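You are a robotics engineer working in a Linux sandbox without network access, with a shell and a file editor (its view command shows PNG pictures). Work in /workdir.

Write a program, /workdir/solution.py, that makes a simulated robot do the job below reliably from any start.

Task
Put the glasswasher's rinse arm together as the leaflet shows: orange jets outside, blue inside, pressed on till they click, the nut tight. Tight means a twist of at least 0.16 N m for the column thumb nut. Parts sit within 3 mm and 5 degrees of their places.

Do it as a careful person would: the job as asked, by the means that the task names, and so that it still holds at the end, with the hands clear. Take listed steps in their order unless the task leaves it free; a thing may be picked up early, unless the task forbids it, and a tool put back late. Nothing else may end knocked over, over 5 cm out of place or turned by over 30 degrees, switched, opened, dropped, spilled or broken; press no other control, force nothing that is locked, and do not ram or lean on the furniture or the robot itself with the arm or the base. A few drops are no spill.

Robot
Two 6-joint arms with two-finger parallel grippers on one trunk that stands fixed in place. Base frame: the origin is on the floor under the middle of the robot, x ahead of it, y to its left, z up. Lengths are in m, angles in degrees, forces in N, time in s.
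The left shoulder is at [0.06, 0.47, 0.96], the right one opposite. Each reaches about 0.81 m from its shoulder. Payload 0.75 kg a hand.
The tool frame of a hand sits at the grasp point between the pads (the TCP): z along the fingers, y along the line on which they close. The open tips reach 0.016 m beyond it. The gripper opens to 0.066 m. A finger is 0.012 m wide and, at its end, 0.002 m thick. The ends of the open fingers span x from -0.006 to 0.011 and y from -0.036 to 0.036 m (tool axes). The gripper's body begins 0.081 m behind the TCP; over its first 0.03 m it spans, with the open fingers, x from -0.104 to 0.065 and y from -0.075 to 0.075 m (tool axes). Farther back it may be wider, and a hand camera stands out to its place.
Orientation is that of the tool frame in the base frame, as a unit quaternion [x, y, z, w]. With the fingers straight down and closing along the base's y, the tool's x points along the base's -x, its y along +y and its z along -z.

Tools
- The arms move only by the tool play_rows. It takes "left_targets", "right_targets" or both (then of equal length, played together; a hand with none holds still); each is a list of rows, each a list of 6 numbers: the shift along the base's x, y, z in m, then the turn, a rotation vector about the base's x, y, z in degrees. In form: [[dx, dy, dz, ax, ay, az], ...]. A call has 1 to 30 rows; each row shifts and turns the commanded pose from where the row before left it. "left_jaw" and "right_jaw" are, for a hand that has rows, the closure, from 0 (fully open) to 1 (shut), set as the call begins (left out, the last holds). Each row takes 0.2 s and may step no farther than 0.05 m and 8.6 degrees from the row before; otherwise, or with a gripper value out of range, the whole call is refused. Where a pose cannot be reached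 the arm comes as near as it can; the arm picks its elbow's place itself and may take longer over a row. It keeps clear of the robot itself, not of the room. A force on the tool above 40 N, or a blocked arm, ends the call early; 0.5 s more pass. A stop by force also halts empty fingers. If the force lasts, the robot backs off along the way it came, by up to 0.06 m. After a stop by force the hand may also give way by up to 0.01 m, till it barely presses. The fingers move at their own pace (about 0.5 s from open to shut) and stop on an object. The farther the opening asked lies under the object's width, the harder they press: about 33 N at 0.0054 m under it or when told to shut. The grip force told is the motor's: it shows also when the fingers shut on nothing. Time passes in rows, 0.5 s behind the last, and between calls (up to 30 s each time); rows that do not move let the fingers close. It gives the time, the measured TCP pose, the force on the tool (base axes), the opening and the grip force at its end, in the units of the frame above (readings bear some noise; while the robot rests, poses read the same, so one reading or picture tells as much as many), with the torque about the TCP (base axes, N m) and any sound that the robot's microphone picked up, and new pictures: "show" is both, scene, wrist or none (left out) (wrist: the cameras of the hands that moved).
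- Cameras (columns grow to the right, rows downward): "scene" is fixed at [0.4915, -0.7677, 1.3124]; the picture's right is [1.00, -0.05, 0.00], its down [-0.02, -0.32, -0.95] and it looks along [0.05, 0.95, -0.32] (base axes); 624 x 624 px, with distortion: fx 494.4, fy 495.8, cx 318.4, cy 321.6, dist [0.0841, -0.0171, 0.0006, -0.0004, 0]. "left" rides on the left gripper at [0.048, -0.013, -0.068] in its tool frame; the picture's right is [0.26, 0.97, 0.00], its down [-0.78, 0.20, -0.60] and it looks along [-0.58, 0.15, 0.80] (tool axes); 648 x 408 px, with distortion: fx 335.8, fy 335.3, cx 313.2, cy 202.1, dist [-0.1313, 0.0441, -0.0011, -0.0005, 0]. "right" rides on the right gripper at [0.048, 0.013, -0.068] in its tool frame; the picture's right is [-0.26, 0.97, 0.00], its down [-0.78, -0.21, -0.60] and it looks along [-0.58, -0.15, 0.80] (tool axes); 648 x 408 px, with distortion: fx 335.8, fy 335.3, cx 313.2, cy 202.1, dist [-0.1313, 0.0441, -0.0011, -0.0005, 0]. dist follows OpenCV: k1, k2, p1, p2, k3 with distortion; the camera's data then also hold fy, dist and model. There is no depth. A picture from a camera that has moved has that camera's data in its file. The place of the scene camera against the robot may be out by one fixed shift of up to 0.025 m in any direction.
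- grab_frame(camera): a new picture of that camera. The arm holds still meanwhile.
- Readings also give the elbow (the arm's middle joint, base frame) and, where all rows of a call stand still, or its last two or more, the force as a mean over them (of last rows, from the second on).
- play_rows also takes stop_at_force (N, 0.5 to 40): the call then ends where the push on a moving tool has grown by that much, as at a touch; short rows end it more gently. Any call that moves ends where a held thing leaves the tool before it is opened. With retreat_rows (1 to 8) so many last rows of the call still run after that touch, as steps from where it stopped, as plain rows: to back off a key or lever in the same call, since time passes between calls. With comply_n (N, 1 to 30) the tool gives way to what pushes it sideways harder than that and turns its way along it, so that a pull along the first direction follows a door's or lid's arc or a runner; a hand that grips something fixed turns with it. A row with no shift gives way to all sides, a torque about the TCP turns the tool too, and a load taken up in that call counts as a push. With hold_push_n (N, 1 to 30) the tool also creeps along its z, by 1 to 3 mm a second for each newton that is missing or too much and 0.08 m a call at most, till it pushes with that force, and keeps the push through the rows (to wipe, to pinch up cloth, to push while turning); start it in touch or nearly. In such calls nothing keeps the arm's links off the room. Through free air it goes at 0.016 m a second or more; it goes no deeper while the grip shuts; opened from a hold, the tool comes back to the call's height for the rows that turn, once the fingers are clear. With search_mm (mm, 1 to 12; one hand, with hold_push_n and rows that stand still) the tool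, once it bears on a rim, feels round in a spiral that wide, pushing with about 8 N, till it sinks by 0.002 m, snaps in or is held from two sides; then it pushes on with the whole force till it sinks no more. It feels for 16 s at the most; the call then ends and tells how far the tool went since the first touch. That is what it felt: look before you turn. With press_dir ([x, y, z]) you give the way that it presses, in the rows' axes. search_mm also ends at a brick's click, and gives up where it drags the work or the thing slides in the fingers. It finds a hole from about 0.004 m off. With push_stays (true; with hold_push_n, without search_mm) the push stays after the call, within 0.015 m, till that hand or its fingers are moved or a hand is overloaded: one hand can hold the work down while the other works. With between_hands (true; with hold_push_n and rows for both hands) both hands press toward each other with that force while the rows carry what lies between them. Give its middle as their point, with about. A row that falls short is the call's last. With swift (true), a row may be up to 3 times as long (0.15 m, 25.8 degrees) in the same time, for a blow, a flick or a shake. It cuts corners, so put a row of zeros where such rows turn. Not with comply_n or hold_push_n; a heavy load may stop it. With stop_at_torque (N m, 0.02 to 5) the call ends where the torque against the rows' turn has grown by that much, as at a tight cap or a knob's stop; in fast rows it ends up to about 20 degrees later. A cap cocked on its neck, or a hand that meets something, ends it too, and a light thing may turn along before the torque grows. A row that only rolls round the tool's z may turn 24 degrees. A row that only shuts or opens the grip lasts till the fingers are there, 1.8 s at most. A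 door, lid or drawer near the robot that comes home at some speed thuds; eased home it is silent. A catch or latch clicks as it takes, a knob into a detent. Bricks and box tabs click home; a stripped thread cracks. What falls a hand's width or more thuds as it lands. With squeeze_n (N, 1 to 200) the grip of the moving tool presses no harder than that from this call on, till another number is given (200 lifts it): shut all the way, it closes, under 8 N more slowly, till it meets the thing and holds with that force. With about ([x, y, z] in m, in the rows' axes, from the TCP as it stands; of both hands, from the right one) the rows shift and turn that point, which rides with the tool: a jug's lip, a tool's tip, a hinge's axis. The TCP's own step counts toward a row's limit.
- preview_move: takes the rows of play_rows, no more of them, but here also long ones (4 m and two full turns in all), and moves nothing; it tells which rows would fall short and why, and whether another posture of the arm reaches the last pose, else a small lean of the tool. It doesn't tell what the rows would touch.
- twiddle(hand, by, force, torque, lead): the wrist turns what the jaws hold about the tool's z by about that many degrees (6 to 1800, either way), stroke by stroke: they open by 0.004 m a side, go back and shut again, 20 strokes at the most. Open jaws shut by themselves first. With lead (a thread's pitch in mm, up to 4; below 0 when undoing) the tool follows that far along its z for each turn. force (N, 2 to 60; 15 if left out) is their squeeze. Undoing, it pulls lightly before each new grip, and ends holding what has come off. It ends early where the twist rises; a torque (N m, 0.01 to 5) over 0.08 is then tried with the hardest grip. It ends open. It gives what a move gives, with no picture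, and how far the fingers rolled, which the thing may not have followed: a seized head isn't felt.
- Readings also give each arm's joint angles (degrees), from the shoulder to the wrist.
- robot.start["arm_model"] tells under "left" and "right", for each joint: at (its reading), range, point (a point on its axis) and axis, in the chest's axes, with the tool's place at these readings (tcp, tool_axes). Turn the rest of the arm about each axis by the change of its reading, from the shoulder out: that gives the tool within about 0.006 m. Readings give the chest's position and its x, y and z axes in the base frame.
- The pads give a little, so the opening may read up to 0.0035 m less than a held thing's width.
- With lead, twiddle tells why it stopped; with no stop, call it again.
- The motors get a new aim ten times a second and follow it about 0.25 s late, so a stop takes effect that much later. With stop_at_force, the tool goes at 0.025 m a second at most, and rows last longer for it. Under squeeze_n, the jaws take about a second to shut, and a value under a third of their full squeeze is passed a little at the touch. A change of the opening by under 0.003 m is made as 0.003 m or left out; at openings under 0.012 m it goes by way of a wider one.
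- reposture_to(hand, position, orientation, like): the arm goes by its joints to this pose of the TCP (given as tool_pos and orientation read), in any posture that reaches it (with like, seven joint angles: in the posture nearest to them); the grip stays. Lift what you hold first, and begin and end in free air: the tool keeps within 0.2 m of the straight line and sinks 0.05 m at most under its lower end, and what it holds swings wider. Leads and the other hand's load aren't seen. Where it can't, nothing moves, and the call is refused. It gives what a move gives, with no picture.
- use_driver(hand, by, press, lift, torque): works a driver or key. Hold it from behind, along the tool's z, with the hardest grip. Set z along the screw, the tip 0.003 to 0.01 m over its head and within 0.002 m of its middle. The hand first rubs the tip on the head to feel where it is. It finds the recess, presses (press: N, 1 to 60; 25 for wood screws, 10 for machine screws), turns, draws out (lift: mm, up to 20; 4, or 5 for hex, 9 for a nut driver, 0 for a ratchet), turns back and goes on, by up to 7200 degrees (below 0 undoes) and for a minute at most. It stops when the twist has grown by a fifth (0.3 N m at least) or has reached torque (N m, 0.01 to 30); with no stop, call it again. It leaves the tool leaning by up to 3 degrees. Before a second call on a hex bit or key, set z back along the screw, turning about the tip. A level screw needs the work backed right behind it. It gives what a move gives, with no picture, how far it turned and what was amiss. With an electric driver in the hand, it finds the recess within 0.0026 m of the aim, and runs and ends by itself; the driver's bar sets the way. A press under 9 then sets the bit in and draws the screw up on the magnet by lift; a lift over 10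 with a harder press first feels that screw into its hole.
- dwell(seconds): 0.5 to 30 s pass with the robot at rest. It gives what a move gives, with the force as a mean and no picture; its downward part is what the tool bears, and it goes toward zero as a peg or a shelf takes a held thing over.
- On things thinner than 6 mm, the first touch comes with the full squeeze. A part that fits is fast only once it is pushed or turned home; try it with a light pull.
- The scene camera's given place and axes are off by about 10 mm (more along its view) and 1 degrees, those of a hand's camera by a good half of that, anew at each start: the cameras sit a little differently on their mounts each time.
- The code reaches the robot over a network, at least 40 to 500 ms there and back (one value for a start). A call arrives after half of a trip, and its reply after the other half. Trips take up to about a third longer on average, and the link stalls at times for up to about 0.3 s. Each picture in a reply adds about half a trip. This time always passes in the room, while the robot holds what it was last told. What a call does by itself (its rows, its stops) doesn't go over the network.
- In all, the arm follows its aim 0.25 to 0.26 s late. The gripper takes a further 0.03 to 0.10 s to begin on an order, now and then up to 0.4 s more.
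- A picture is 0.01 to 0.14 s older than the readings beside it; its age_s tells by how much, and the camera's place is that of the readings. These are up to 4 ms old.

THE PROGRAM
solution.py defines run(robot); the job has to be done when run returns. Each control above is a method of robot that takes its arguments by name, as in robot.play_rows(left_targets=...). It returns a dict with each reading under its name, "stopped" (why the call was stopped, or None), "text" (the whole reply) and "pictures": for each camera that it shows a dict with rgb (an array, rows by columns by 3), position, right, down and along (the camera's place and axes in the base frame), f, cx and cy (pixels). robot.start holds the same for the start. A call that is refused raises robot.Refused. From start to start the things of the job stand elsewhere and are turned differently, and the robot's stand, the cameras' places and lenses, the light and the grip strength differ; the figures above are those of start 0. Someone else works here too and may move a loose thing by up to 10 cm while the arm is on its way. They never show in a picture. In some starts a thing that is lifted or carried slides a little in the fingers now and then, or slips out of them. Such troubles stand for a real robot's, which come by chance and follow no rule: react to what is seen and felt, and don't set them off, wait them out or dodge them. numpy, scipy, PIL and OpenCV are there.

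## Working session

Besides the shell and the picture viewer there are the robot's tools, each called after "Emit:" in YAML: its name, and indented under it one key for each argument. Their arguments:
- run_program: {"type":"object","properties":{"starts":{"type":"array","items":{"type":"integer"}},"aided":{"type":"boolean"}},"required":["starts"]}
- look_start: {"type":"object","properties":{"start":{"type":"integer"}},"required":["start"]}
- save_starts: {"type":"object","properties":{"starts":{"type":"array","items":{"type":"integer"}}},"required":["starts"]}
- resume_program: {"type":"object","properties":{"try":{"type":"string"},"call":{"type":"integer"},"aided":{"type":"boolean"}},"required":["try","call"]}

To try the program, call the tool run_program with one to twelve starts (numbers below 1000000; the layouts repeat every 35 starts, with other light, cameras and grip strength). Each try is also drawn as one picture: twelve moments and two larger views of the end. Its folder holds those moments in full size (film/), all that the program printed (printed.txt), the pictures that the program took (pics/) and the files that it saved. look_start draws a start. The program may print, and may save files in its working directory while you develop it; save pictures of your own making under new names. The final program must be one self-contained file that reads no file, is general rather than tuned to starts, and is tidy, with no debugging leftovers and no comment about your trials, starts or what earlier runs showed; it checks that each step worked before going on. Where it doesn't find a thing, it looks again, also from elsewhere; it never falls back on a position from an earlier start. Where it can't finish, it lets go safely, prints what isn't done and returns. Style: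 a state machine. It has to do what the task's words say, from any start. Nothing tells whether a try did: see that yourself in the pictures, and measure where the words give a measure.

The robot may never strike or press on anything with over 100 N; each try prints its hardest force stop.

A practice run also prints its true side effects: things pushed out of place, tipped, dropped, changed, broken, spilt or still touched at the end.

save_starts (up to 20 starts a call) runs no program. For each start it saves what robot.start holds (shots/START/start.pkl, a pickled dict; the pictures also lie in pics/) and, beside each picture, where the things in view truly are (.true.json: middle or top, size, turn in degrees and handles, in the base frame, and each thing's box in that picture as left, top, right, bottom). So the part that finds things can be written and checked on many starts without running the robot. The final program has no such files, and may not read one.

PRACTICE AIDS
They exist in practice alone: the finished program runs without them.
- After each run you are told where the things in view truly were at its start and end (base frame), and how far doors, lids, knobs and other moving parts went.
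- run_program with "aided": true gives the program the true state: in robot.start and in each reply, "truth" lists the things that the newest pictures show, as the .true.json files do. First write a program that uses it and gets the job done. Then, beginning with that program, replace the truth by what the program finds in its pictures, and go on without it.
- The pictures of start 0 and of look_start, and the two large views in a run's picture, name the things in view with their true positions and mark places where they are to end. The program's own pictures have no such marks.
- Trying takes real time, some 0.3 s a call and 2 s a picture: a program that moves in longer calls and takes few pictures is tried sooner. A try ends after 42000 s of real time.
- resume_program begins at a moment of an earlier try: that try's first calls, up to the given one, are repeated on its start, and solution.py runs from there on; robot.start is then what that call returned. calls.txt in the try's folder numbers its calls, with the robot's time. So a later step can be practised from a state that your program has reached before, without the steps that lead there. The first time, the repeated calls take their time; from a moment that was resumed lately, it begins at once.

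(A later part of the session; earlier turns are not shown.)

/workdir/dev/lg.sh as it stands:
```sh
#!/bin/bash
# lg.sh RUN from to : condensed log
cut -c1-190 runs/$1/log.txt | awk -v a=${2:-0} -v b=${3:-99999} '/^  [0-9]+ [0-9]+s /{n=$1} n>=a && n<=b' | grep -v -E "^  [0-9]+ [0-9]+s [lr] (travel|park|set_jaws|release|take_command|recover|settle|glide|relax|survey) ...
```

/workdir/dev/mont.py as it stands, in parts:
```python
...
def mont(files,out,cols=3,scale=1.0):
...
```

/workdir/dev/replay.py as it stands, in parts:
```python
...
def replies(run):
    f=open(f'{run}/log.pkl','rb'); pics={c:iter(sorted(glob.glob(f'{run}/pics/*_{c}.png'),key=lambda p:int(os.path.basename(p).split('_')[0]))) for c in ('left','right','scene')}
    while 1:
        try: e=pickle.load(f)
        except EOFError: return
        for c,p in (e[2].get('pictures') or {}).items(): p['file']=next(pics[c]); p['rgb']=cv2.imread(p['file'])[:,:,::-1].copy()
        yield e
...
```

View /workdir/dev/m.png

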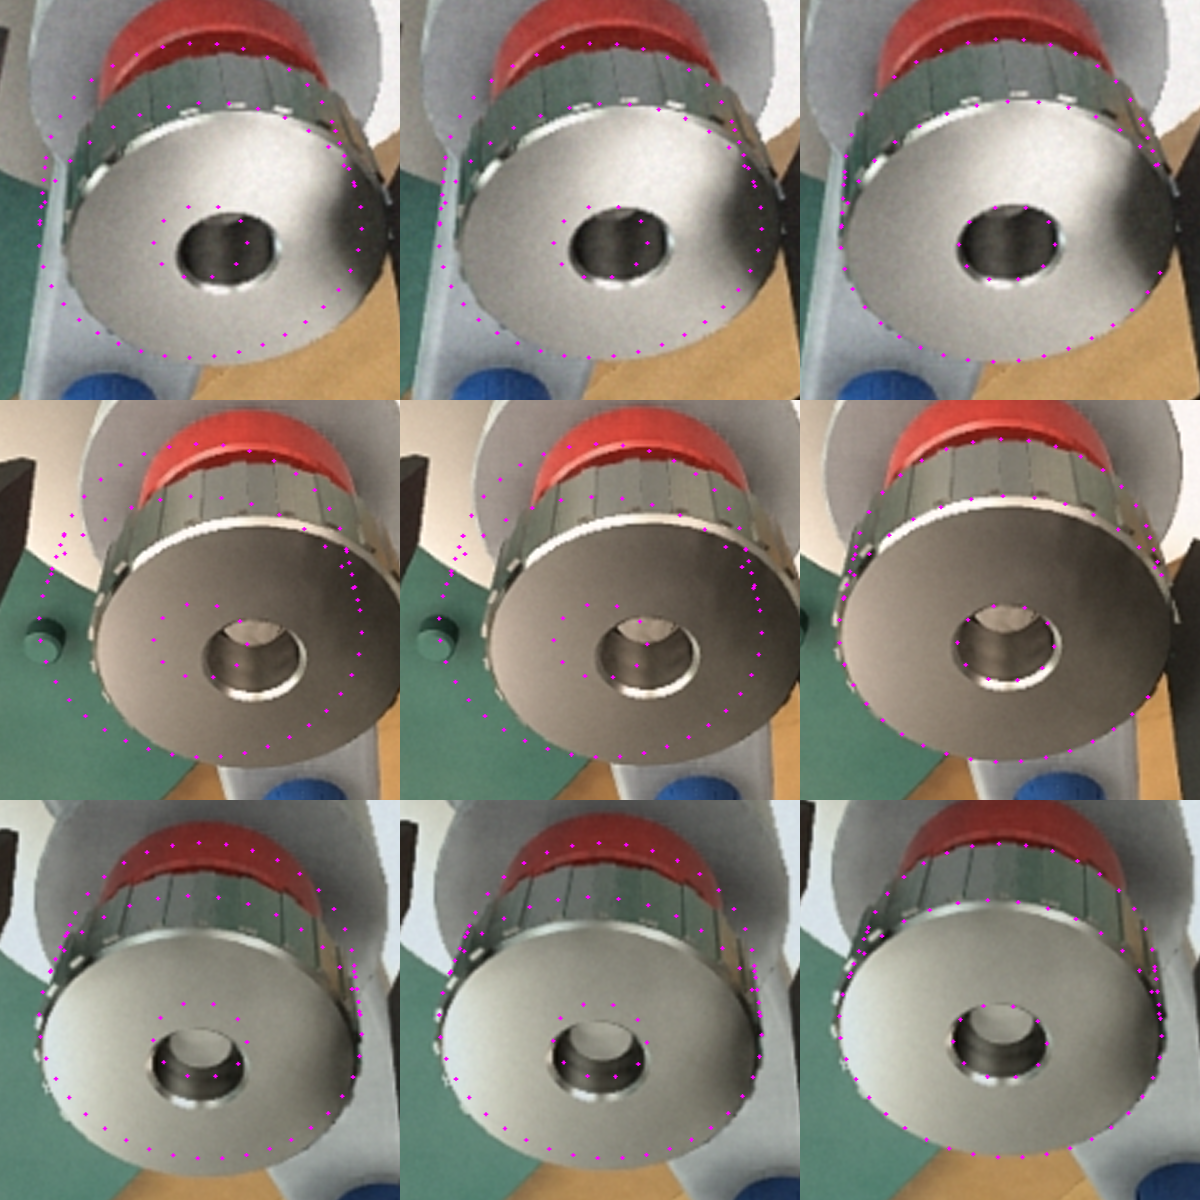

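```bash
cd /workdir && dev/lg.sh 023_start19 0 999 | grep -E "^==|PICK|PLACE|held|SETB|assembly|spigot" | awk '/orange jet/{f=1} f' | head -70 | cut -c1-170
```

```text
== look_closely orange jet t=257 cpu=46
== pick orange jet t=265 cpu=46
     PICK right cost 0.6 hold p-15 at [518 -185 909] yaw 120 pitch -15 open 32 q[37 42 54 -12 86 -82] seat None
     held [4.1 -0.1 8.0] p-14.5 ay-0.1 taken [3.8 0.0 9.0] p-15.0 s0.84 n41 [515.0 -180.3 964.4] t0.3   TRUE [512 -176 965] y-100 t0
== carry orange jet t=281 cpu=47
     PLACE right cost 1.0 hold p-15 at [328 46 988] yaw -148 pitch -15 open 32 q[65 38 45 -5 84 -147] seat -0.125
== set_jet orange jet t=281 cpu=47
     held [4.5 -0.1 8.6] p-15.5 ay0.0 taken [3.8 0.0 9.0] p-15.0 s0.88 n43 [307.4 34.4 1009.8] t1.6   TRUE [303 37 1011] y-7 t2
     assembly False [408.0 143.6 912.1] t0.0 [413.1 136.8 911.7] y49.7 s0.59 n48   TRUE [408 143 960] y123 t0   TRUE [408 143 973] y-133 t0
== find_seat orange jet t=284 cpu=47
     assembly True [412.0 138.5 910.6] t0.1 [411.9 138.5 910.6] y46.5 s0.76 n469   TRUE [408 143 960] y123 t0   TRUE [408 143 973] y-133 t0
== replan orange jet t=294 cpu=47
== carry orange jet t=294 cpu=47
     PLACE right cost 2.0 hold p-16 at [326 48 987] yaw -149 pitch -16 open 32 q[66 38 47 -6 83 -146] seat -0.125
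== set_jet orange jet t=294 cpu=47
     held [4.5 -0.1 8.6] p-15.4 ay0.0 taken [3.8 0.0 9.0] p-15.0 s0.88 n43 [307.4 35.4 1015.1] t0.3   TRUE [303 38 1016] y-8 t0
     assembly False [408.1 143.3 912.0] t0.0 [411.9 138.5 910.6] y49.5 s0.54 n49 s0.54 n49 s0.54 n49   TRUE [408 143 960] y123 t0   TRUE [408 143 973] y-133 t0
== find_seat orange jet t=305 cpu=48
     assembly True [410.0 139.3 910.4] t0.1 [410.1 139.4 910.4] y44.8 s0.73 n478   TRUE [408 143 960] y123 t0   TRUE [408 143 973] y-133 t0
== replan orange jet t=316 cpu=48
== carry orange jet t=316 cpu=48
     PLACE right cost 2.1 hold p-15 at [321 51 986] yaw -150 pitch -15 open 32 q[66 39 45 -7 84 -144] seat -0.125
== set_jet orange jet t=316 cpu=48
     held [4.5 -0.1 8.6] p-15.3 ay0.0 taken [3.8 0.0 9.0] p-15.0 s0.87 n42 [303.9 41.0 1011.7] t0.3   TRUE [300 44 1013] y-9 t0
     assembly False [415.5 136.4 912.0] t0.0 [410.1 139.4 910.4] y44.8 s0.59 n50   TRUE [408 143 960] y123 t0   TRUE [408 143 973] y-133 t0
== find_seat orange jet t=327 cpu=49
     assembly True [411.4 138.3 910.6] t0.0 [411.4 138.2 910.6] y46.3 s0.76 n480   TRUE [408 143 960] y123 t0   TRUE [408 143 973] y-133 t0
== replan orange jet t=337 cpu=49
!! SETBACK the orange jet does not line up with its seat
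== recover orange jet t=337 cpu=49
== carry orange jet t=340 cpu=49
     PLACE right cost 2.1 hold p-15 at [321 51 986] yaw -150 pitch -15 open 32 q[66 39 45 -7 84 -144] seat -0.125
== set_jet orange jet t=340 cpu=49
     held [4.2 -0.1 8.6] p-15.1 ay0.1 taken [3.8 0.0 9.0] p-15.0 s0.84 n42 [301.0 39.8 1011.9] t0.3   TRUE [297 43 1013] y-5 t1
     assembly False [413.4 138.4 912.0] t0.0 [411.4 138.2 910.6] y46.2 s0.61 n48   TRUE [408 143 960] y123 t0   TRUE [408 143 973] y-133 t0
== find_seat orange jet t=350 cpu=49
     assembly True [410.8 138.5 910.4] t0.2 [410.8 138.7 910.4] y45.4 s0.76 n480   TRUE [408 143 960] y123 t0   TRUE [408 143 973] y-133 t0
== replan orange jet t=360 cpu=49
== carry orange jet t=360 cpu=49
     PLACE right cost 2.1 hold p-15 at [323 50 986] yaw -150 pitch -15 open 32 q[66 39 45 -6 84 -144] seat -0.125
== set_jet orange jet t=360 cpu=49
     held [4.0 -0.1 8.4] p-15.2 ay0.1 taken [3.8 0.0 9.0] p-15.0 s0.85 n41 [304.9 37.7 1012.2] t0.4   TRUE [300 41 1013] y-2 t1
     assembly False [405.6 145.5 912.0] t0.0 [410.8 138.7 910.4] y51.2 s0.58 n48   TRUE [408 143 960] y123 t0   TRUE [408 143 973] y-133 t0
== find_seat orange jet t=371 cpu=50
     assembly True [410.5 139.0 910.4] t0.1 [410.4 138.9 910.4] y45.3 s0.75 n478   TRUE [408 143 960] y123 t0   TRUE [408 143 973] y-133 t0
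== replan orange jet t=382 cpu=50
== carry orange jet t=382 cpu=50
     PLACE right cost 2.1 hold p-15 at [322 50 986] yaw -150 pitch -15 open 32 q[66 39 45 -6 84 -144] seat -0.125
== set_jet orange jet t=382 cpu=50
     held [3.2 -0.1 8.0] p-15.1 ay0.1 taken [3.8 0.0 9.0] p-15.0 s0.82 n40 [303.4 39.3 1011.1] t0.2   TRUE [299 42 1012] y6 t1
     assembly False [405.3 145.8 912.0] t0.0 [410.4 138.9 910.4] y51.2 s0.56 n49   TRUE [408 143 960] y123 t0   TRUE [408 143 973] y-133 t0
== find_seat orange jet t=393 cpu=51
     assembly True [410.3 139.0 910.3] t0.1 [410.3 139.1 910.3] y45.3 s0.74 n481   TRUE [408 143 960] y123 t0   TRUE [408 143 973] y-133 t0
== replan orange jet t=404 cpu=51
!! SETBACK the orange jet does not line up with its seat
== recover orange jet t=404 cpu=51
== put_aside orange jet t=407 cpu=51
     PLACE right cost 28.4 hold p-15 at [372 -5 922] yaw -150 pitch -15 open 32 q[59 33 68 -5 66 -149] seat None
== lay_down orange jet t=407 cpu=55
     held [3.0 -0.1 5.7] p-15.4 ay0.2 taken [3.0 -0.1 5.7] p-15.4 s0.86 n38 [365.4 -7.8 973.5] t0.6   TRUE [361 -5 973] y9 t1
== look_closely orange jet t=428 cpu=55
== pick orange jet t=430 cpu=56
     PICK right cost 0.6 hold p-15 at [374 -5 922] yaw -150 pitch -15 open 32 q[58 33 68 -5 67 -150] seat None
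     held [3.1 -0.1 11.5] p-14.5 ay0.1 taken [2.8 0.0 11.5] p-15.1 s0.86 n42 [369.7 -9.4 967.0] t0.2   TRUE [366 -6 967] y8 t1
== carry orange jet t=440 cpu=56
     PLACE right cost 0.9 hold p-15 at [322 50 986] yaw -150 pitch -15 open 32 q[66 40 43 -6 86 -145] seat -0.125
== set_jet orange jet t=440 cpu=56
     held [3.2 -0.0 11.4] p-14.2 ay0.1 taken [2.8 0.0 11.5] p-15.1 s0.82 n42 [303.9 37.8 1015.1] t0.6   TRUE [299 40 1016] y9 t0
     assembly False [405.0 145.9 912.0] t0.0 [410.3 139.1 910.3] y51.3 s0.56 n50   TRUE [408 143 960] y123 t0   TRUE [408 143 973] y-133 t0
== find_seat orange jet t=443 cpu=56
```

```bash
cd /workdir && ls runs/023_start19/fit | tr '\n' ' ' | cut -c1-2500; echo; dev/lg.sh 023_start19 0 999 | grep -E "^==|PICK|PLACE|held|SETB|assembly|spigot" | awk '/t=443/{f=1} f' | head -24 | cut -c1-170; cat src/70_planning.py
```

```text
012_find.jpg 013_find.jpg 014_near.jpg 021_held.jpg 022_asm.jpg 022_held.jpg 038_asm.jpg 038_placering.jpg 039_find.jpg 040_near.jpg 048_held.jpg 049_asm.jpg 049_held.jpg 064_asm.jpg 064_placearm.jpg 065_find.jpg 066_near.jpg 073_held.jpg 074_asm.jpg 074_held.jpg 088_asm.jpg 088_placejet-0.065.jpg 090_find.jpg 091_near.jpg 101_held.jpg 102_asm.jpg 102_held.jpg 117_asm.jpg 117_placejet0.065.jpg 119_find.jpg 120_near.jpg 130_held.jpg 131_asm.jpg 131_held.jpg 133_asm.jpg 135_asm.jpg 135_held.jpg 137_asm.jpg 139_asm.jpg 139_held.jpg 141_asm.jpg 145_asm.jpg 145_held.jpg 147_asm.jpg 149_asm.jpg 149_held.jpg 151_asm.jpg 153_asm.jpg 153_held.jpg 155_asm.jpg 159_held.jpg 165_find.jpg 166_near.jpg 171_held.jpg 172_asm.jpg 172_held.jpg 174_asm.jpg 176_asm.jpg 176_held.jpg 178_asm.jpg 180_asm.jpg 180_held.jpg 182_asm.jpg 186_asm.jpg 186_held.jpg 188_asm.jpg 190_asm.jpg 190_held.jpg 192_asm.jpg 194_asm.jpg 194_held.jpg 209_asm.jpg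 209_placejet-0.125.jpg 211_find.jpg 212_near.jpg 218_held.jpg 219_held.jpg 225_find.jpg 226_near.jpg 236_held.jpg 237_asm.jpg 237_held.jpg 253_asm.jpg 253_placejet0.125.jpg 254_find.jpg 255_near.jpg 263_held.jpg 264_asm.jpg 264_held.jpg 275_asm.jpg 275_placecollar.jpg 277_find.jpg 279_near.jpg 287_held.jpg 288_held.jpg 294_find.jpg 295_near.jpg 301_held.jpg 302_asm.jpg 302_held.jpg 422_asm.jpg 422_placenut.jpg 423_asm.jpg 423_placejet-0.065.jpg 423_placejet-0.125.jpg 423_placejet0.065.jpg 423_placejet0.125.jpg 423_placenut.jpg 

== find_seat orange jet t=443 cpu=56
     assembly True [410.8 139.1 910.2] t0.0 [410.7 139.1 910.2] y45.7 s0.75 n486   TRUE [408 143 960] y123 t0   TRUE [408 143 973] y-133 t0
== replan orange jet t=453 cpu=57
== carry orange jet t=453 cpu=57
     PLACE right cost 2.3 hold p-14 at [323 50 986] yaw -89 pitch -14 open 32 q[60 39 44 10 85 149] seat -0.125
== set_jet orange jet t=453 cpu=57
     held [3.0 -0.1 11.4] p-14.6 ay0.1 taken [2.8 0.0 11.5] p-15.1 s0.82 n42 [320.7 26.3 1008.8] t0.5   TRUE [316 29 1009] y70 t1
     assembly False [409.5 142.6 912.0] t0.0 [410.7 139.1 910.2] y48.8 s0.54 n42 s0.59 n41 s0.59 n41   TRUE [408 143 960] y123 t0   TRUE [408 143 973] y-133 t0
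== find_seat orange jet t=462 cpu=58
     assembly True [410.1 139.5 910.6] t0.1 [410.0 139.4 910.6] y44.9 s0.73 n479   TRUE [408 143 960] y123 t0   TRUE [408 143 973] y-133 t0
== replan orange jet t=471 cpu=58
== carry orange jet t=471 cpu=58
     PLACE right cost 2.2 hold p-15 at [321 51 987] yaw -90 pitch -15 open 32 q[60 39 45 10 84 150] seat -0.125
== set_jet orange jet t=471 cpu=58
     held [3.0 -0.1 11.4] p-14.6 ay0.1 taken [2.8 0.0 11.5] p-15.1 s0.83 n42 [317.7 31.4 1010.8] t0.2   TRUE [313 34 1011] y69 t0
     assembly False [410.5 141.2 912.0] t0.0 [410.0 139.4 910.6] y48.0 s0.55 n39 s0.55 n39 s0.55 n39   TRUE [408 143 960] y123 t0   TRUE [408 143 973] y-133 t0
== find_seat orange jet t=480 cpu=59
     assembly True [411.7 138.2 910.8] t0.1 [411.6 138.1 910.8] y46.3 s0.76 n480   TRUE [408 143 960] y123 t0   TRUE [408 143 973] y-133 t0
== replan orange jet t=489 cpu=60
!! SETBACK the orange jet does not line up with its seat
== recover orange jet t=489 cpu=60
== carry orange jet t=491 cpu=60
     PLACE right cost 2.2 hold p-15 at [321 51 987] yaw -90 pitch -15 open 32 q[60 39 45 10 84 150] seat -0.125
== set_jet orange jet t=491 cpu=60
# ------------------------------------------------------------------ keeping clear of things

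def finger_points(corners):
    """Points on both fingers while they are shut, and the way that each moves as they open."""
    return np.vstack(both_fingers(corners, 0)), np.repeat([-0.5, 0.5], len(corners))


def along_finger(fractions):
    sections = np.vstack([FINGER_TIP + t * (FINGER_KNUCKLE - FINGER_TIP) for t in fractions])
    return np.vstack([sections, (sections[::2] + sections[1::2]) / 2])


def box_points(middle, size, tilt=0):
    """Points over the faces of a box, at most 20 mm apart; its middle and size are in mm, its tilt is about y."""
    grid = np.array(list(itertools.product(*(np.linspace(-1, 1, math.ceil(edge / 20) + 1) for edge in size))))
    return (grid[np.abs(grid).max(1) == 1] * size / 2 @ rot_y(tilt * DEG).T + middle) * MM


def body_points():
    """The hand behind its fingers: their rail, a housing on one side, the camera on the other, and the wrist."""
    points = np.vstack([box_points((0, 0, -86), (40, 152, 20)), box_points((-87, 0, -114), (48, 46, 30), 25),
                        box_points((-42, 0, -115), (40, 36, 20)), box_points((46, 0, -82), (40, 54, 20)),
                        box_points((0, 0, -170), (60, 60, 100))])
    return points, np.zeros(len(points))


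HAND_POINTS = (body_points(), finger_points(along_finger((0, 0.1, 0.2))),
               finger_points(np.vstack([along_finger(np.linspace(0.33, 1, 6)), FINGER_ROOT])))
# The room kept beside and below the hand's body, its fingertips and the rest of its fingers.
TIGHT = np.array([(8, 5), (2, -3), (3, 0)]) * MM
ROOMY = np.array([(16, 12), (4, -2), (6, 3)]) * MM
TRANSIT = np.array([(22, 15), (14, 12), (14, 12)]) * MM


def arm_chunks(side, q):
    """Convex sets of points that cover a hand and its forearm, with room to spare."""
    tool, joints, _ = chain(side, q)
    box = np.array(list(itertools.product((-1, 1), repeat=3)))
    body, tips, fingers = (carry(tool, points) for points, _ in HAND_POINTS)
    forearm = np.linspace(joints[4], joints[2], 5)
    groups = [(np.vstack([tips, fingers]), 0.02), (body, 0.02)] + [(pair, 0.06) for pair in zip(forearm, forearm[1:])]
    return [(np.array(points)[:, None] + spare * box).reshape(-1, 3) for points, spare in groups]


class Obstacles:
    """A map of how high things stand."""

    def __init__(self, heights):
        self.heights = heights
        self.widened = {}

    def with_arm(self, side, q):
        """The same map with an arm in it."""
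        heights = self.heights.copy()
        stamp(heights, arm_chunks(side, q), frame())
        return Obstacles(heights)

    def under(self, points, aside=0.0):
        """The greatest height within some distance of each point."""
        cells = round(aside / CELL)
        if cells not in self.widened:
            kernel = cv2.getStructuringElement(cv2.MORPH_ELLIPSE, (2 * cells + 1,) * 2)
            self.widened[cells] = cv2.dilate(self.heights, kernel)
        return self.widened[cells][cells_of(points)]

    def clear(self, tools, openings, margins, load=None):
        """For each tool pose, whether the hand and its load (points in tool axes) keep these margins."""
        groups = list(zip(HAND_POINTS, margins))
        if load is not None:
            groups.append(((load, np.zeros(len(load))), margins[1]))
        openings = np.broadcast_to(openings, len(tools))
        clear = np.ones(len(tools), bool)
        for (points, spread), (aside, below) in groups:
            local = np.c_[points, np.ones(len(points)), spread].astype(np.float32)
            for batch in np.array_split(np.flatnonzero(clear), clear.sum() // 2000 + 1):
                axes = np.dstack([tools[batch, :3], tools[batch, :3, 1] * openings[batch, None]]).astype(np.float32)
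                world = local @ axes.transpose(0, 2, 1)
                clear[batch] = (world[..., 2] > self.under(world, aside) + below).all(1)
        return clear


def find_route(hand, goal, obstacles, opening, load=None):
    """Corners in joint space of a free way to the goal, rising first and coming down last; None if there is none."""
    def clear(a, b, margins):
        way = np.linspace(a, b, 2 + int(np.abs(b - a).max() / (1.5 * DEG)))
        return obstacles.clear(np.array([hand.pose_at(q) for q in way]), opening, margins, load).all()

    rises = np.radians([0, 3, 6, 10, 15, 22])
    starts, ends = ([a for a in rises if clear(lifted(q, a), lifted(q, a), TRANSIT)] for q in (hand.q, goal))
    for up, down in sorted(itertools.product(starts, ends), key=lambda pair: sum(pair) + max(pair)):
        if clear(lifted(hand.q, up), lifted(goal, down), TRANSIT):
            return [lifted(hand.q, up)] * int(up > 0) + [lifted(goal, down)] + [goal] * int(down > 0)
    return None


# ------------------------------------------------------------------ ways to hold the parts

TURNS = np.radians(np.arange(0, 360, 15))
FLIP = frame(rot_x(math.pi))


def hold_of(pitch, past, x=3.4, height=0.0, twist=0.0):
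    """A part's pose in the tool frame. The fingers lean against its axis by pitch and reach past its middle (mm)."""
    axes = attitude(twist * DEG, pitch * DEG)
    return inverse(frame(axes, UP * height * MM - axes @ [x * MM, 0, FINGER_TIP[0, 2] - past * MM]))


def pitch_of(hold):
    """How far the fingers lean against the axis of the part that they hold."""
    return np.arctan2(-hold[..., 0, 2], -hold[..., 2, 2])


class Grips:
    """The ways to hold one shape: its poses in the tool frame, its width in each, and the turns that leave it alike."""

    def __init__(self, holds, widths, turns, pitches, flips=False, twist=90):
        self.holds = np.array(holds)
        self.widths = np.broadcast_to(np.array(widths) * MM, len(holds))
        self.alike = np.array([frame(rot_z(a)) @ flip for a in turns for flip in [np.eye(4), FLIP][:1 + flips]])
        self.pitches, self.flips, self.twist = np.radians(pitches), flips, twist * DEG

    def tools(self, poses, holds):
        """The tool's pose for each pose of the part, each hold and each turn."""
        return poses[:, None, None] @ self.alike @ np.linalg.inv(holds)[:, None]

    def mountable(self, holds, spare=0.0):
        pitch, twist = pitch_of(holds), np.arcsin(np.clip(np.abs(holds[..., 1, 0]), 0, 1))
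        upright = (pitch > self.pitches[0] - spare) & (pitch < self.pitches[1] + spare)
        return upright & (np.abs(holds[..., 1, 2]) < 0.3) & (twist <= self.twist + spare)


def shallow_hold(pitch, **where):
    """A hold on something flat, which keeps the fingertips above what it lies on."""
    return hold_of(pitch, np.interp(abs(pitch), [0, 30, 45, 60, 90], [3.2, 1.7, 1.7, 3, 5]), **where)


def washer_grips(width):
    return Grips([shallow_hold(p) for p in np.arange(-82.5, 91, 7.5)], width, TURNS, (-31, 38), flips=True)


ALL_PITCHES = np.arange(-172.5, 181, 7.5)
END_TO_END = [frame(rot_x(a * DEG), [3.4 * MM, 0, 11 * MM]) for a in (-90, 90)]
ASTRIDE_BAR = [hold_of(p, 7.7, height=16, twist=t) for p in np.arange(-22.5, 38, 7.5) for t in (-20, 0, 20)]
ABOVE_BAR = [shallow_hold(p, height=22.6, twist=t) for p in range(-45, 46, 15) for t in range(45, 136, 15)]
GRIPS = {
    COLUMN: Grips([hold_of(p, 8, height=52) for p in np.arange(-30, 38, 7.5)], 14.6, TURNS, (-31, 38)),
    RING: washer_grips(34),
    COLLAR: washer_grips(25.8),
    ARM: Grips(ASTRIDE_BAR + ABOVE_BAR, 42, (0, math.pi), (-23, 38), twist=25),
    JET: Grips([hold_of(p, 5.2) for p in ALL_PITCHES] + END_TO_END, [16] * len(ALL_PITCHES) + [20, 20], TURNS, (-53, 23)),
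    NUT: Grips([hold_of(p, 5) if p else hold_of(0, 5.7, x=0.4) for p in ALL_PITCHES], 29.6, TURNS, (-1, 1))}


# ------------------------------------------------------------------ choosing a hand and a grasp

JOINT_SPARE, COMFORT = np.radians([[3, 3, 9, 3, 1.5, 3], [10, 10, 22, 20, 7, 12]])
WIDE_SPARE, NARROW_SPARE = 16 * MM, 9 * MM
RESTAGE = 25.0
Choice = collections.namedtuple('Choice', 'cost hand tool opening hold width seat')


def posture_costs(q):
    """Grows as joints come near the ends of their ranges; infinite where no room is left for corrections."""
    room = np.minimum(q - JOINT_MIN, JOINT_MAX - q)
    return np.where((room > JOINT_SPARE).all(-1), 10 * (np.clip(1 - room / COMFORT, 0, 1) ** 2).sum(-1), np.inf)


def travel_costs(hand, q):
    """Grows with the way to go, and near the postures in which something has just gone wrong."""
    costs = np.abs(q - hand.q).max(-1) / (80 * DEG)
    costs += sum(7 * np.exp(-(np.abs(q - other).max(-1) / (25 * DEG)) ** 2) for other in hand.shunned)
    return np.nan_to_num(costs, nan=np.inf, posinf=np.inf)


def hover_over(tools):
    """Where a hand waits above a grasp, with the place in view between its fingers."""
    return shifted(tools, 25 * MM * UP - 28 * MM * tools[..., :3, 2])


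def grasp_costs(hand, obstacles, tools, widths, others, slack=0.0):
    """What each tool pose costs a hand, and how far it may open there.

    The function others gives further poses that it must be able to take on its way there.
    """
    shape = tools.shape[:-2]
    tools, widths = tools.reshape(-1, 4, 4), np.broadcast_to(widths, shape).ravel()
    costs, openings = np.full(len(tools), np.inf), widths + NARROW_SPARE
    live = np.flatnonzero((np.abs(tools[:, 2, 1]) < 0.5) & (tools[:, 2, 2] < -0.49))
    costs[live] = posture_costs(hand.joints_for(tools[live]))
    live = live[np.isfinite(costs[live])]
    for further in others(tools[live]):
        costs[live] = np.maximum(costs[live], posture_costs(hand.joints_for(further)))
    live = live[np.isfinite(costs[live])]
    live = live[obstacles.clear(tools[live], openings[live], TIGHT + slack)]
    live = live[np.all([obstacles.clear(way, openings[live], TIGHT) for way in others(tools[live])], 0)]
    roomy = obstacles.clear(tools[live], widths[live] + WIDE_SPARE, ROOMY + slack)
    openings[live[roomy]] = widths[live[roomy]] + WIDE_SPARE
    total = np.full(len(tools), np.inf)
    total[live] = costs[live] + 6 * ~roomy + 6 * (1 + tools[live, 2, 2]) + 25 * np.abs(tools[live, 2, 1])
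    return total.reshape(shape), openings.reshape(shape)


class Seat:
    """Where a part belongs: its pose there, how far it slides down to it, and what it slides onto."""
    GAP = 20 * MM
    SLACK = np.array([(0, 7), (0, -3), (0, -3)]) * MM

    def __init__(self, pose, slide, spigot=None, cost=0.0):
        self.pose, self.slide, self.spigot, self.cost = pose, slide, spigot, cost

    def lookout(self, hand, tools, shape):
        """The tool's pose above the seat and to one side, so that the part doesn't hide what it goes onto."""
        pitch = np.arcsin(-tools[..., 2, 0, None]) / DEG
        ahead, aside = np.interp(pitch, [-52, -30, 0, 15, 38], [35, 22, 24, 14, -3]), 0
        if shape is ARM:
            ahead, aside = -10 - 1.37 * pitch, -55 * np.sign(hand.mount[1, 3])
        offset = aside * tools[..., :3, 1] - ahead * unit(tools[..., :3, 0] * [1, 1, 0])
        return shifted(tools, UP * (self.slide + self.GAP) + offset * MM)


def stage_poses(shape, board, obstacles):
    """Poses in which a part could be laid down on free spots of the board or just in front of it, and their costs."""
    xs, ys = np.linspace(-0.26, 0.26, 14), np.r_[-BOARD_SIZE[1] / 2 - 0.031, np.linspace(-0.102, 0.08, 5)]
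    spots = carry(board.pose, [(x, y, 0) for x in xs for y in ys])
    off_board = board.beyond(spots) > 0
    spots[:, 2] = np.where(off_board, TABLE, BOARD)
    free = obstacles.under(spots, min(shape.radius, 0.02) + 0.012) < spots[:, 2] + 2 * MM
    ways = [(frame(), 0)]
    if shape in (JET, NUT):
        ways += [(frame(lying(math.pi / 2, a)), 20 * (shape is NUT)) for a in TURNS[::1 if shape is JET else 3]]
    if shape in (RING, COLLAR):
        ways += [(frame(lying(40 * DEG, a)), 12) for a in TURNS[::3]]
    if shape is ARM:
        ways = [(frame(rot_z(a)), 10) for a in TURNS[:12]]
    poses = np.array([shifted(way, spots[free][k] - UP * carry(way, shape.skin)[:, 2].min())
                      for way, _ in ways for k in range(free.sum())]).reshape(-1, 4, 4)
    costs = np.concatenate([cost + 4.0 * off_board[free] for _, cost in ways])
    skin = shape.skin[::len(shape.skin) // 60 + 1]
    world = skin @ poses[:, :3, :3].transpose(0, 2, 1) + poses[:, None, :3, 3]
    fits = (world[..., 2] > obstacles.under(world, 0.01) - 2 * MM).all(1)
    return poses[fits], costs[fits]


class Planner:
    """Finds the cheapest way to bring a part to one of its seats: at once, or by laying it down and taking it anew."""

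    def __init__(self, hands, board, obstacles, shape, seats):
        self.hands, self.board, self.obstacles, self.shape, self.seats = hands, board, obstacles, shape, seats
        self.grips = GRIPS[shape]

    def at_rest(self, hand, poses, holds, widths):
        tools = self.grips.tools(poses, holds)
        costs, openings = grasp_costs(hand, self.obstacles, tools, widths[:, None], lambda t: [hover_over(t)])
        return tools, costs + 6 * np.abs(holds[:, 1, 2:3]), openings

    def at_seat(self, hand, seat, holds, widths):
        def way_there(tools):
            return [shifted(tools, UP * (seat.slide + 8 * MM)), seat.lookout(hand, tools, self.shape)]

        tools = self.grips.tools(seat.pose[None], holds)[0]
        costs, openings = grasp_costs(hand, self.obstacles, tools, widths[:, None], way_there, seat.SLACK)
        costs += seat.cost + 4 * np.clip(pitch_of(holds) / (45 * DEG) + 0.3, 0, None)[:, None] ** 2
        if self.shape is NUT:
            costs += np.nan_to_num(np.abs(hand.joints_for(tools)[..., 5] - STROKE[0]) / (10 * DEG))
        return tools, costs, openings

    def direct(self):
        """Per hand and hold, what it costs to go straight to the best seat."""
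        grips = self.grips
        can = grips.mountable(grips.holds)
        costs = np.full((len(self.hands), len(can)), np.inf)
        for row, hand in zip(costs, self.hands):
            for seat in self.seats:
                row[can] = np.minimum(row[can], self.at_seat(hand, seat, grips.holds[can], grips.widths[can])[1].min(1))
        return costs

    def staged(self):
        """The stage poses, what the rest of the way costs from each, and the same per hand and hold."""
        poses, extra = stage_poses(self.shape, self.board, self.obstacles)
        extra += 12 * np.linalg.norm(poses[:, :2, 3] - self.seats[0].pose[:2, 3], axis=1)
        grasps = np.full((len(self.hands), len(poses), len(self.grips.holds)), np.inf)
        for (h, hand), first in itertools.product(enumerate(self.hands), range(0, len(poses), 50)):
            batch = slice(first, first + 50)
            grasps[h, batch] = self.at_rest(hand, poses[batch], self.grips.holds, self.grips.widths)[1].min(2)
        onward = self.direct
        for _ in range(3):
            resting = RESTAGE + extra + (grasps + onward[:, None]).min((0, 2))
            onward = np.minimum(self.direct, (grasps + resting[:, None]).min(1, initial=np.inf))
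        return poses, resting, onward

    def best_pick(self, pose, onward):
        choices = []
        for hand, rest in zip(self.hands, onward):
            tools, costs, openings = (a[0] for a in self.at_rest(hand, pose[None], self.grips.holds, self.grips.widths))
            costs = costs + rest[:, None] + travel_costs(hand, hand.joints_for(tools))
            best = np.unravel_index(costs.argmin(), costs.shape)
            choices.append(Choice(costs[best], hand, tools[best], openings[best], self.grips.holds[best[0]],
                                  self.grips.widths[best[0]], None))
        return min(choices, key=lambda choice: choice.cost)

    def pick(self, pose, roughly=False):
        """The best grasp of the part where it lies. Roughly: taking it that laying it down would always help."""
        hoped = np.minimum(self.direct, self.direct.min() + RESTAGE + 8)
        choice = self.best_pick(pose, hoped)
        direct = self.best_pick(pose, self.direct)
        return choice if roughly or direct.cost <= choice.cost < np.inf else self.best_pick(pose, self.staged[2])

    def place(self, hand, hold, width, may_mount):
        """The best place to bring the part that a hand holds."""
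        def best_of(tools, costs, openings, seat=None):
            costs = costs + travel_costs(hand, hand.joints_for(tools))
            best = np.unravel_index(costs.argmin(), costs.shape)
            return Choice(costs[best], hand, tools[best], openings[best], hold, width, seat)

        holds, widths = hold[None], np.array([width])
        choices = [best_of(*self.at_seat(hand, seat, holds, widths), seat) for seat in self.seats if may_mount]
        if not any(choice.cost < self.direct.min() + RESTAGE + 10 for choice in choices):
            poses, resting, _ = self.staged
            if len(poses):
                tools, costs, openings = self.at_rest(hand, poses, holds, widths)
                choices.append(best_of(tools, costs + np.minimum(resting, 1000)[:, None, None], openings))
        return min(choices, key=lambda choice: choice.cost, default=None)


def cheapest(hand, obstacles, shape, pose, holds, others, extra=lambda tools: 0):
    """The best grasp, out of some holds, of a part that stays on its stand."""
    grips = GRIPS[shape]
    tools, width = grips.tools(pose[None], holds)[0], grips.widths[0]
    costs, openings = grasp_costs(hand, obstacles, tools, width, others, Seat.SLACK)
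    costs += travel_costs(hand, hand.joints_for(tools)) + extra(tools)
    best = np.unravel_index(costs.argmin(), costs.shape)
    return Choice(costs[best], hand, tools[best], openings[best], holds[best[0]], width, None)


def plan_slide(hands, obstacles, pose, shift):
    """The grasp by which the column is best slid over the board: with one finger behind its shaft."""
    choices = [cheapest(hand, obstacles, COLUMN, pose, GRIPS[COLUMN].holds,
                        lambda tools: [hover_over(tools), shifted(tools, shift), shifted(tools, shift + 0.06 * UP)],
                        lambda tools: 8 * (1 - (tools[..., :3, 1] @ unit(shift)) ** 2)) for hand in hands]
    return min(choices, key=lambda choice: choice.cost)


def plan_pair(hands, obstacles, poses):
    """Grasps of two mounted jets at once, by the index of their poses, the one at the longer reach first; or None."""
    holds = np.array([hold_of(pitch, 5.2) for pitch in np.arange(-60, 38, 7.5)])
    reaches = [[np.linalg.norm(pose[:3, 3] - SHOULDERS[hand.side]) for hand in hands] for pose in poses]
    hands = hands if np.trace(reaches) < np.trace(reaches[::-1]) else hands[::-1]
    choices = {}
    for k in sorted((0, 1), key=lambda k: -np.linalg.norm(poses[k][:3, 3] - SHOULDERS[hands[k].side])):
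        choice = cheapest(hands[k], obstacles, JET, poses[k], holds, lambda tools: [hover_over(tools)])
        if not np.isfinite(choice.cost):
            return None
        obstacles = obstacles.with_arm(choice.hand.side, choice.hand.joints_for(choice.tool))
        choices[k] = choice
    return choices


def look_pose(hands, obstacles, point, distance, earlier=(), near=None):
    """A hand and its joint readings for a steep, free view of a point, from elsewhere than some earlier eyes."""
    axes = np.array([attitude(yaw, pitch) for yaw in TURNS for pitch in np.radians([-30, -15, 0, 15, 30, 45])])
    options = []
    for hand in hands:
        ray = unit(hand.mount[:3, 2] + UP * np.interp(distance, [0.15, 0.25], [0.9, 0.2]))
        eyes = point - distance * axes @ ray
        tools = np.array([frame(a, eye - a @ hand.mount[:3, 3]) for a, eye in zip(axes, eyes)])
        q = hand.joints_for(tools)
        sight = point + np.linspace(0.15, 1, 30)[:, None] * (eyes - point)[:, None]
        costs = posture_costs(q) + 15 * (1 + (axes @ ray)[:, 2]) + travel_costs(hand, q)
        costs += 20 * (sight[..., 2] < obstacles.under(sight, 0.012)).any(1)
        costs += np.where(obstacles.clear(tools, FULL_OPENING, TRANSIT), 0, np.inf)
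        costs += sum(25 * np.exp(-(np.linalg.norm(eyes - eye, axis=1) / 0.08) ** 2) for eye in earlier)
        if near is not None:
            costs += np.nan_to_num(np.abs(q - near).max(1)) / (40 * DEG)
        options.append((costs.min(), hand, q[costs.argmin()]))
    cost, hand, q = min(options, key=lambda option: option[0])
    return (hand, q) if np.isfinite(cost) else (None, None)
```

```bash
cd /workdir && cat src/75_scene.py && cd dev && cat > /tmp/v.py <<'E'
import sys; sys.path.insert(0,'/workdir/dev')
from replay import *; from mont import mont
es=[e for e in replies('/workdir/runs/023_start19') if 'refused' not in e[2]]
fs=[list(es[n][2]['pictures'].values())[0]['file'] for n in (131,190,194,237)]
mont(fs,'/workdir/dev/m.png',2,1.0)
E
python /tmp/v.py; cd ..;  dev/lg.sh 023_start19 192 210 | cut -c1-170
```

```text
# ------------------------------------------------------------------ the job's parts and their seats

STUD_TOP = COLUMN.high
# How high each part's own origin sits on the column, or a jet's on the arm.
SEAT_HEIGHTS = {RING: 42 * MM, ARM: 47.8 * MM, COLLAR: 79 * MM, NUT: 99.3 * MM, JET: 28.2 * MM}
NUT_TRAVEL, THREAD_PITCH = 7.7 * MM, 1.25 * MM
STROKE = np.radians([-160, 160])


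class Part:
    def __init__(self, name, shape, colours, spigots=()):
        self.name, self.shape, self.colours, self.spigots = name, shape, colours, spigots
        self.pose = None
        self.spigot = None
        self.mounted = self.clicked = self.done = False
        self.setbacks = self.moves = self.plans = self.turned = 0


class Scene:
    """What is known of the board, the parts (in the leaflet's order) and the things round them."""

    def __init__(self, hands, board):
        self.hands, self.board = hands, board
        self.column, self.arm = Part('column', COLUMN, (PALE,)), Part('rinse arm', ARM, (PALE,))
        self.parts = [self.column, Part('white ring', RING, (PALE,)), self.arm,
                      *(Part('blue jet', JET, (BLUE,), SPIGOTS[1:3]) for _ in range(2)),
                      *(Part('orange jet', JET, (ORANGE,), SPIGOTS[::3]) for _ in range(2)),
                      Part('red collar', COLLAR, (RED,)), Part('thumb nut', NUT, (PALE,))]
        self.ground = np.full((len(XS), len(YS)), TABLE, np.float32)
        self.yaw = 0.0

    def lay_ground(self, clutter):
        self.ground = clutter
        stamp(self.ground, BOARD_SHAPE.chunks, self.board.pose)
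        for peg in PEGS:
            stamp(self.ground, PEG.chunks, self.board.pose @ frame(None, peg))

    def things(self, *without):
        return [(part.shape, part.pose) for part in self.parts if part.pose is not None and part not in without]

    def obstacles(self, *without, more=()):
        heights = self.ground.copy()
        for shape, pose in [*self.things(*without), *more]:
            stamp(heights, shape.chunks, pose)
        return Obstacles(heights)

    def stack(self):
        """The column and the parts that are mounted on it."""
        return [self.column] + [part for part in self.parts if part.mounted]

    def assembly(self):
        """The stack as one shape, with x along the rinse arm."""
        into = inverse(frame(rot_z(self.yaw), self.column.pose[:3, 3]))
        return Shape(*(Placed(piece, carry(into, part.pose[:3, 3])) for part in self.stack() for piece in part.shape.pieces))

    def seat_of(self, shape, spigot=None, yaw=None):
        """The pose of a part on its seat, with the rinse arm pointing as it does or along a given yaw."""
        offset = [spigot, 0, SEAT_HEIGHTS[ARM] + SEAT_HEIGHTS[JET]] if shape is JET else UP * SEAT_HEIGHTS[shape]
        return frame(rot_z(self.yaw if yaw is None else yaw), self.column.pose[:3, 3]) @ frame(None, offset)

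    def mount(self, part, spigot=None):
        """Takes a part as being on its seat."""
        if part is self.arm:
            self.yaw = heading(part.pose[:3, 0])
        part.mounted, part.spigot = True, spigot
        self.restack()

    def restack(self):
        """Moves the mounted parts along with the column and the rinse arm."""
        for part in self.stack()[1:]:
            run_down = min(NUT_TRAVEL, part.turned / (2 * math.pi) * THREAD_PITCH)
            part.pose = shifted(self.seat_of(part.shape, part.spigot), -UP * run_down)

    def seats(self, part, yaw=None):
        """Where a part may go now, or would with the rinse arm mounted along a given yaw."""
        if part.shape is JET:
            taken = [other.spigot for other in self.stack() if other is not part]
            return [Seat(self.seat_of(JET, x, yaw), ARM.high - SEAT_HEIGHTS[JET] - JET.low, x)
                    for x in part.spigots if x not in taken]
        return [Seat(self.seat_of(part.shape), STUD_TOP - SEAT_HEIGHTS[part.shape] - part.shape.low)]

    def planner(self, part, yaw=None, roughly=False):
        seats, obstacles = self.seats(part, yaw), self.obstacles(part)
        if part is self.arm:
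            yaws = [(yaw, 0) for yaw in TURNS[:12]] if roughly else self.arm_yaws()
            seats = [Seat(self.seat_of(ARM, yaw=yaw), seats[0].slide, cost=cost) for yaw, cost in yaws]
        elif yaw is not None:
            obstacles = self.obstacles(part, self.arm, more=[(ARM, self.seat_of(ARM, yaw=yaw))])
        return Planner(self.hands, self.board, obstacles, part.shape, seats)

    def arm_yaws(self):
        """The ways that the arm may point on the column, with what each adds to the cost of the remaining parts."""
        todo = [part for part in self.parts[3:] if part.pose is not None and not part.mounted]
        costs = []
        for yaw in TURNS[:12]:
            planners = [(part, self.planner(part, yaw)) for part in todo]
            cost = sum(min(planner.pick(part.pose, roughly=True).cost, 150) for part, planner in planners)
            for part, planner in planners:
                for seat in planner.seats if part.shape is JET else ():
                    single = Planner(self.hands, self.board, planner.obstacles, JET, [seat])
                    cost += min(single.direct[:, single.grips.mountable(single.grips.holds) &
                                              (pitch_of(single.grips.holds) < -36 * DEG)].min(), 150) / 2
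            pair = plan_pair(self.hands, self.obstacles(self.arm), [self.seat_of(JET, x, yaw) for x in SPIGOTS[::3]])
            costs.append(cost + (sum(choice.cost for choice in pair.values()) if pair else 60))
        return [(yaw, cost - min(costs)) for yaw, cost in zip(TURNS, costs)]

    def best_stand(self):
        """Where the column should stand: on its whole foot, within reach from above, and near where it is."""
        on_board = self.board.beyond(self.column.pose[:3, 3]) < 0.055
        here = self.column.pose[:3, 3] * [1, 1, 0] + UP * (BOARD if on_board else TABLE)
        shifts = np.array([(x, y, 0) for x in range(-90, 91, 5) for y in range(-90, 91, 5)]) * MM
        places, far = here + shifts, np.linalg.norm(shifts, axis=1)
        overhang = np.clip(self.board.beyond(places) + 0.06 if on_board else 0.066 - self.board.beyond(places), 0, None)
        elbows = np.fmax(*(hand.joints_for(shifted(np.tile(frame(attitude(0)), (len(places), 1, 1)), places + UP * 0.135))
                           [:, 2] for hand in self.hands))
        stretch = np.nan_to_num(np.clip(36 - elbows / DEG, 0, None), nan=100)
        others = self.obstacles(self.column)
        way = here + np.linspace(0.2, 1, 5)[:, None, None] * shifts
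        in_the_way = np.sum([(others.under(way, r) > here[2] + 3 * MM).any(0) for r in (0.06, 0.066, 0.076)], 0)
        costs = 100 * far + 5 * (far > 0) + 900 * overhang + 1.5 * stretch + 5 * in_the_way
        return places[costs.argmin()]


     assembly True [411.5 138.4 910.8] t0.0 [411.4 138.3 910.8] y46.2 s0.75 n483   TRUE [408 143 960] y123 t0   TRUE [408 143 973] y-133 t0
== replan orange jet t=526 cpu=62
== carry orange jet t=526 cpu=62
     PLACE right cost 2.0 hold p-21 at [325 48 987] yaw -164 pitch -21 open 32 q[69 38 47 -14 83 -127] seat -0.125
== set_jet orange jet t=526 cpu=62
     held [0.9 0.0 15.3] p-29.9 ay0.0 taken [0.9 0.0 15.3] p-29.9 s0.82 n43 [299.1 42.9 1010.7] t9.2   TRUE [295 46 1012] y-1 t8
     assembly True [414.2 137.5 912.2] t0.1 [414.2 137.6 912.2] y45.5 s0.57 n81   TRUE [408 143 960] y123 t0   TRUE [408 143 973] y-133 t0
     spigot -0.125 [-0.1 -0.1] - - - [326.7 48.4 988.2] d[0.0 0.0 0.0]
     settled [0.1 -0.0 0.2]
     lowered [0.4 0.6 -5.9] of [5.8 1.8 -2.2 -6.2 -10.2]
  205 549s r press     r3 [317.8 45.4 992.4] F[2 7 20] w14.4  snap 
  206 550s r press     r2 [318.0 45.8 994.1] F[1 9 11] w14.4   
  207 551s r press     r2 [317.9 45.8 994.5] F[3 14 7] w14.4   
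== verify orange jet t=555 cpu=62
     assembly True [413.5 138.9 910.9] t0.4 [413.3 139.4 910.9] y45.9 s0.81 n250   TRUE [408 143 960] y123 t0   TRUE [408 143 973] y-134 t0
     inplace orange jet True d [0.1 -0.0 0.1] s0.88 n61 c0.90   TRUE [322 53 988] y-1 t0
== choose orange jet t=555 cpu=62
== look_closely orange jet t=555 cpu=62
```

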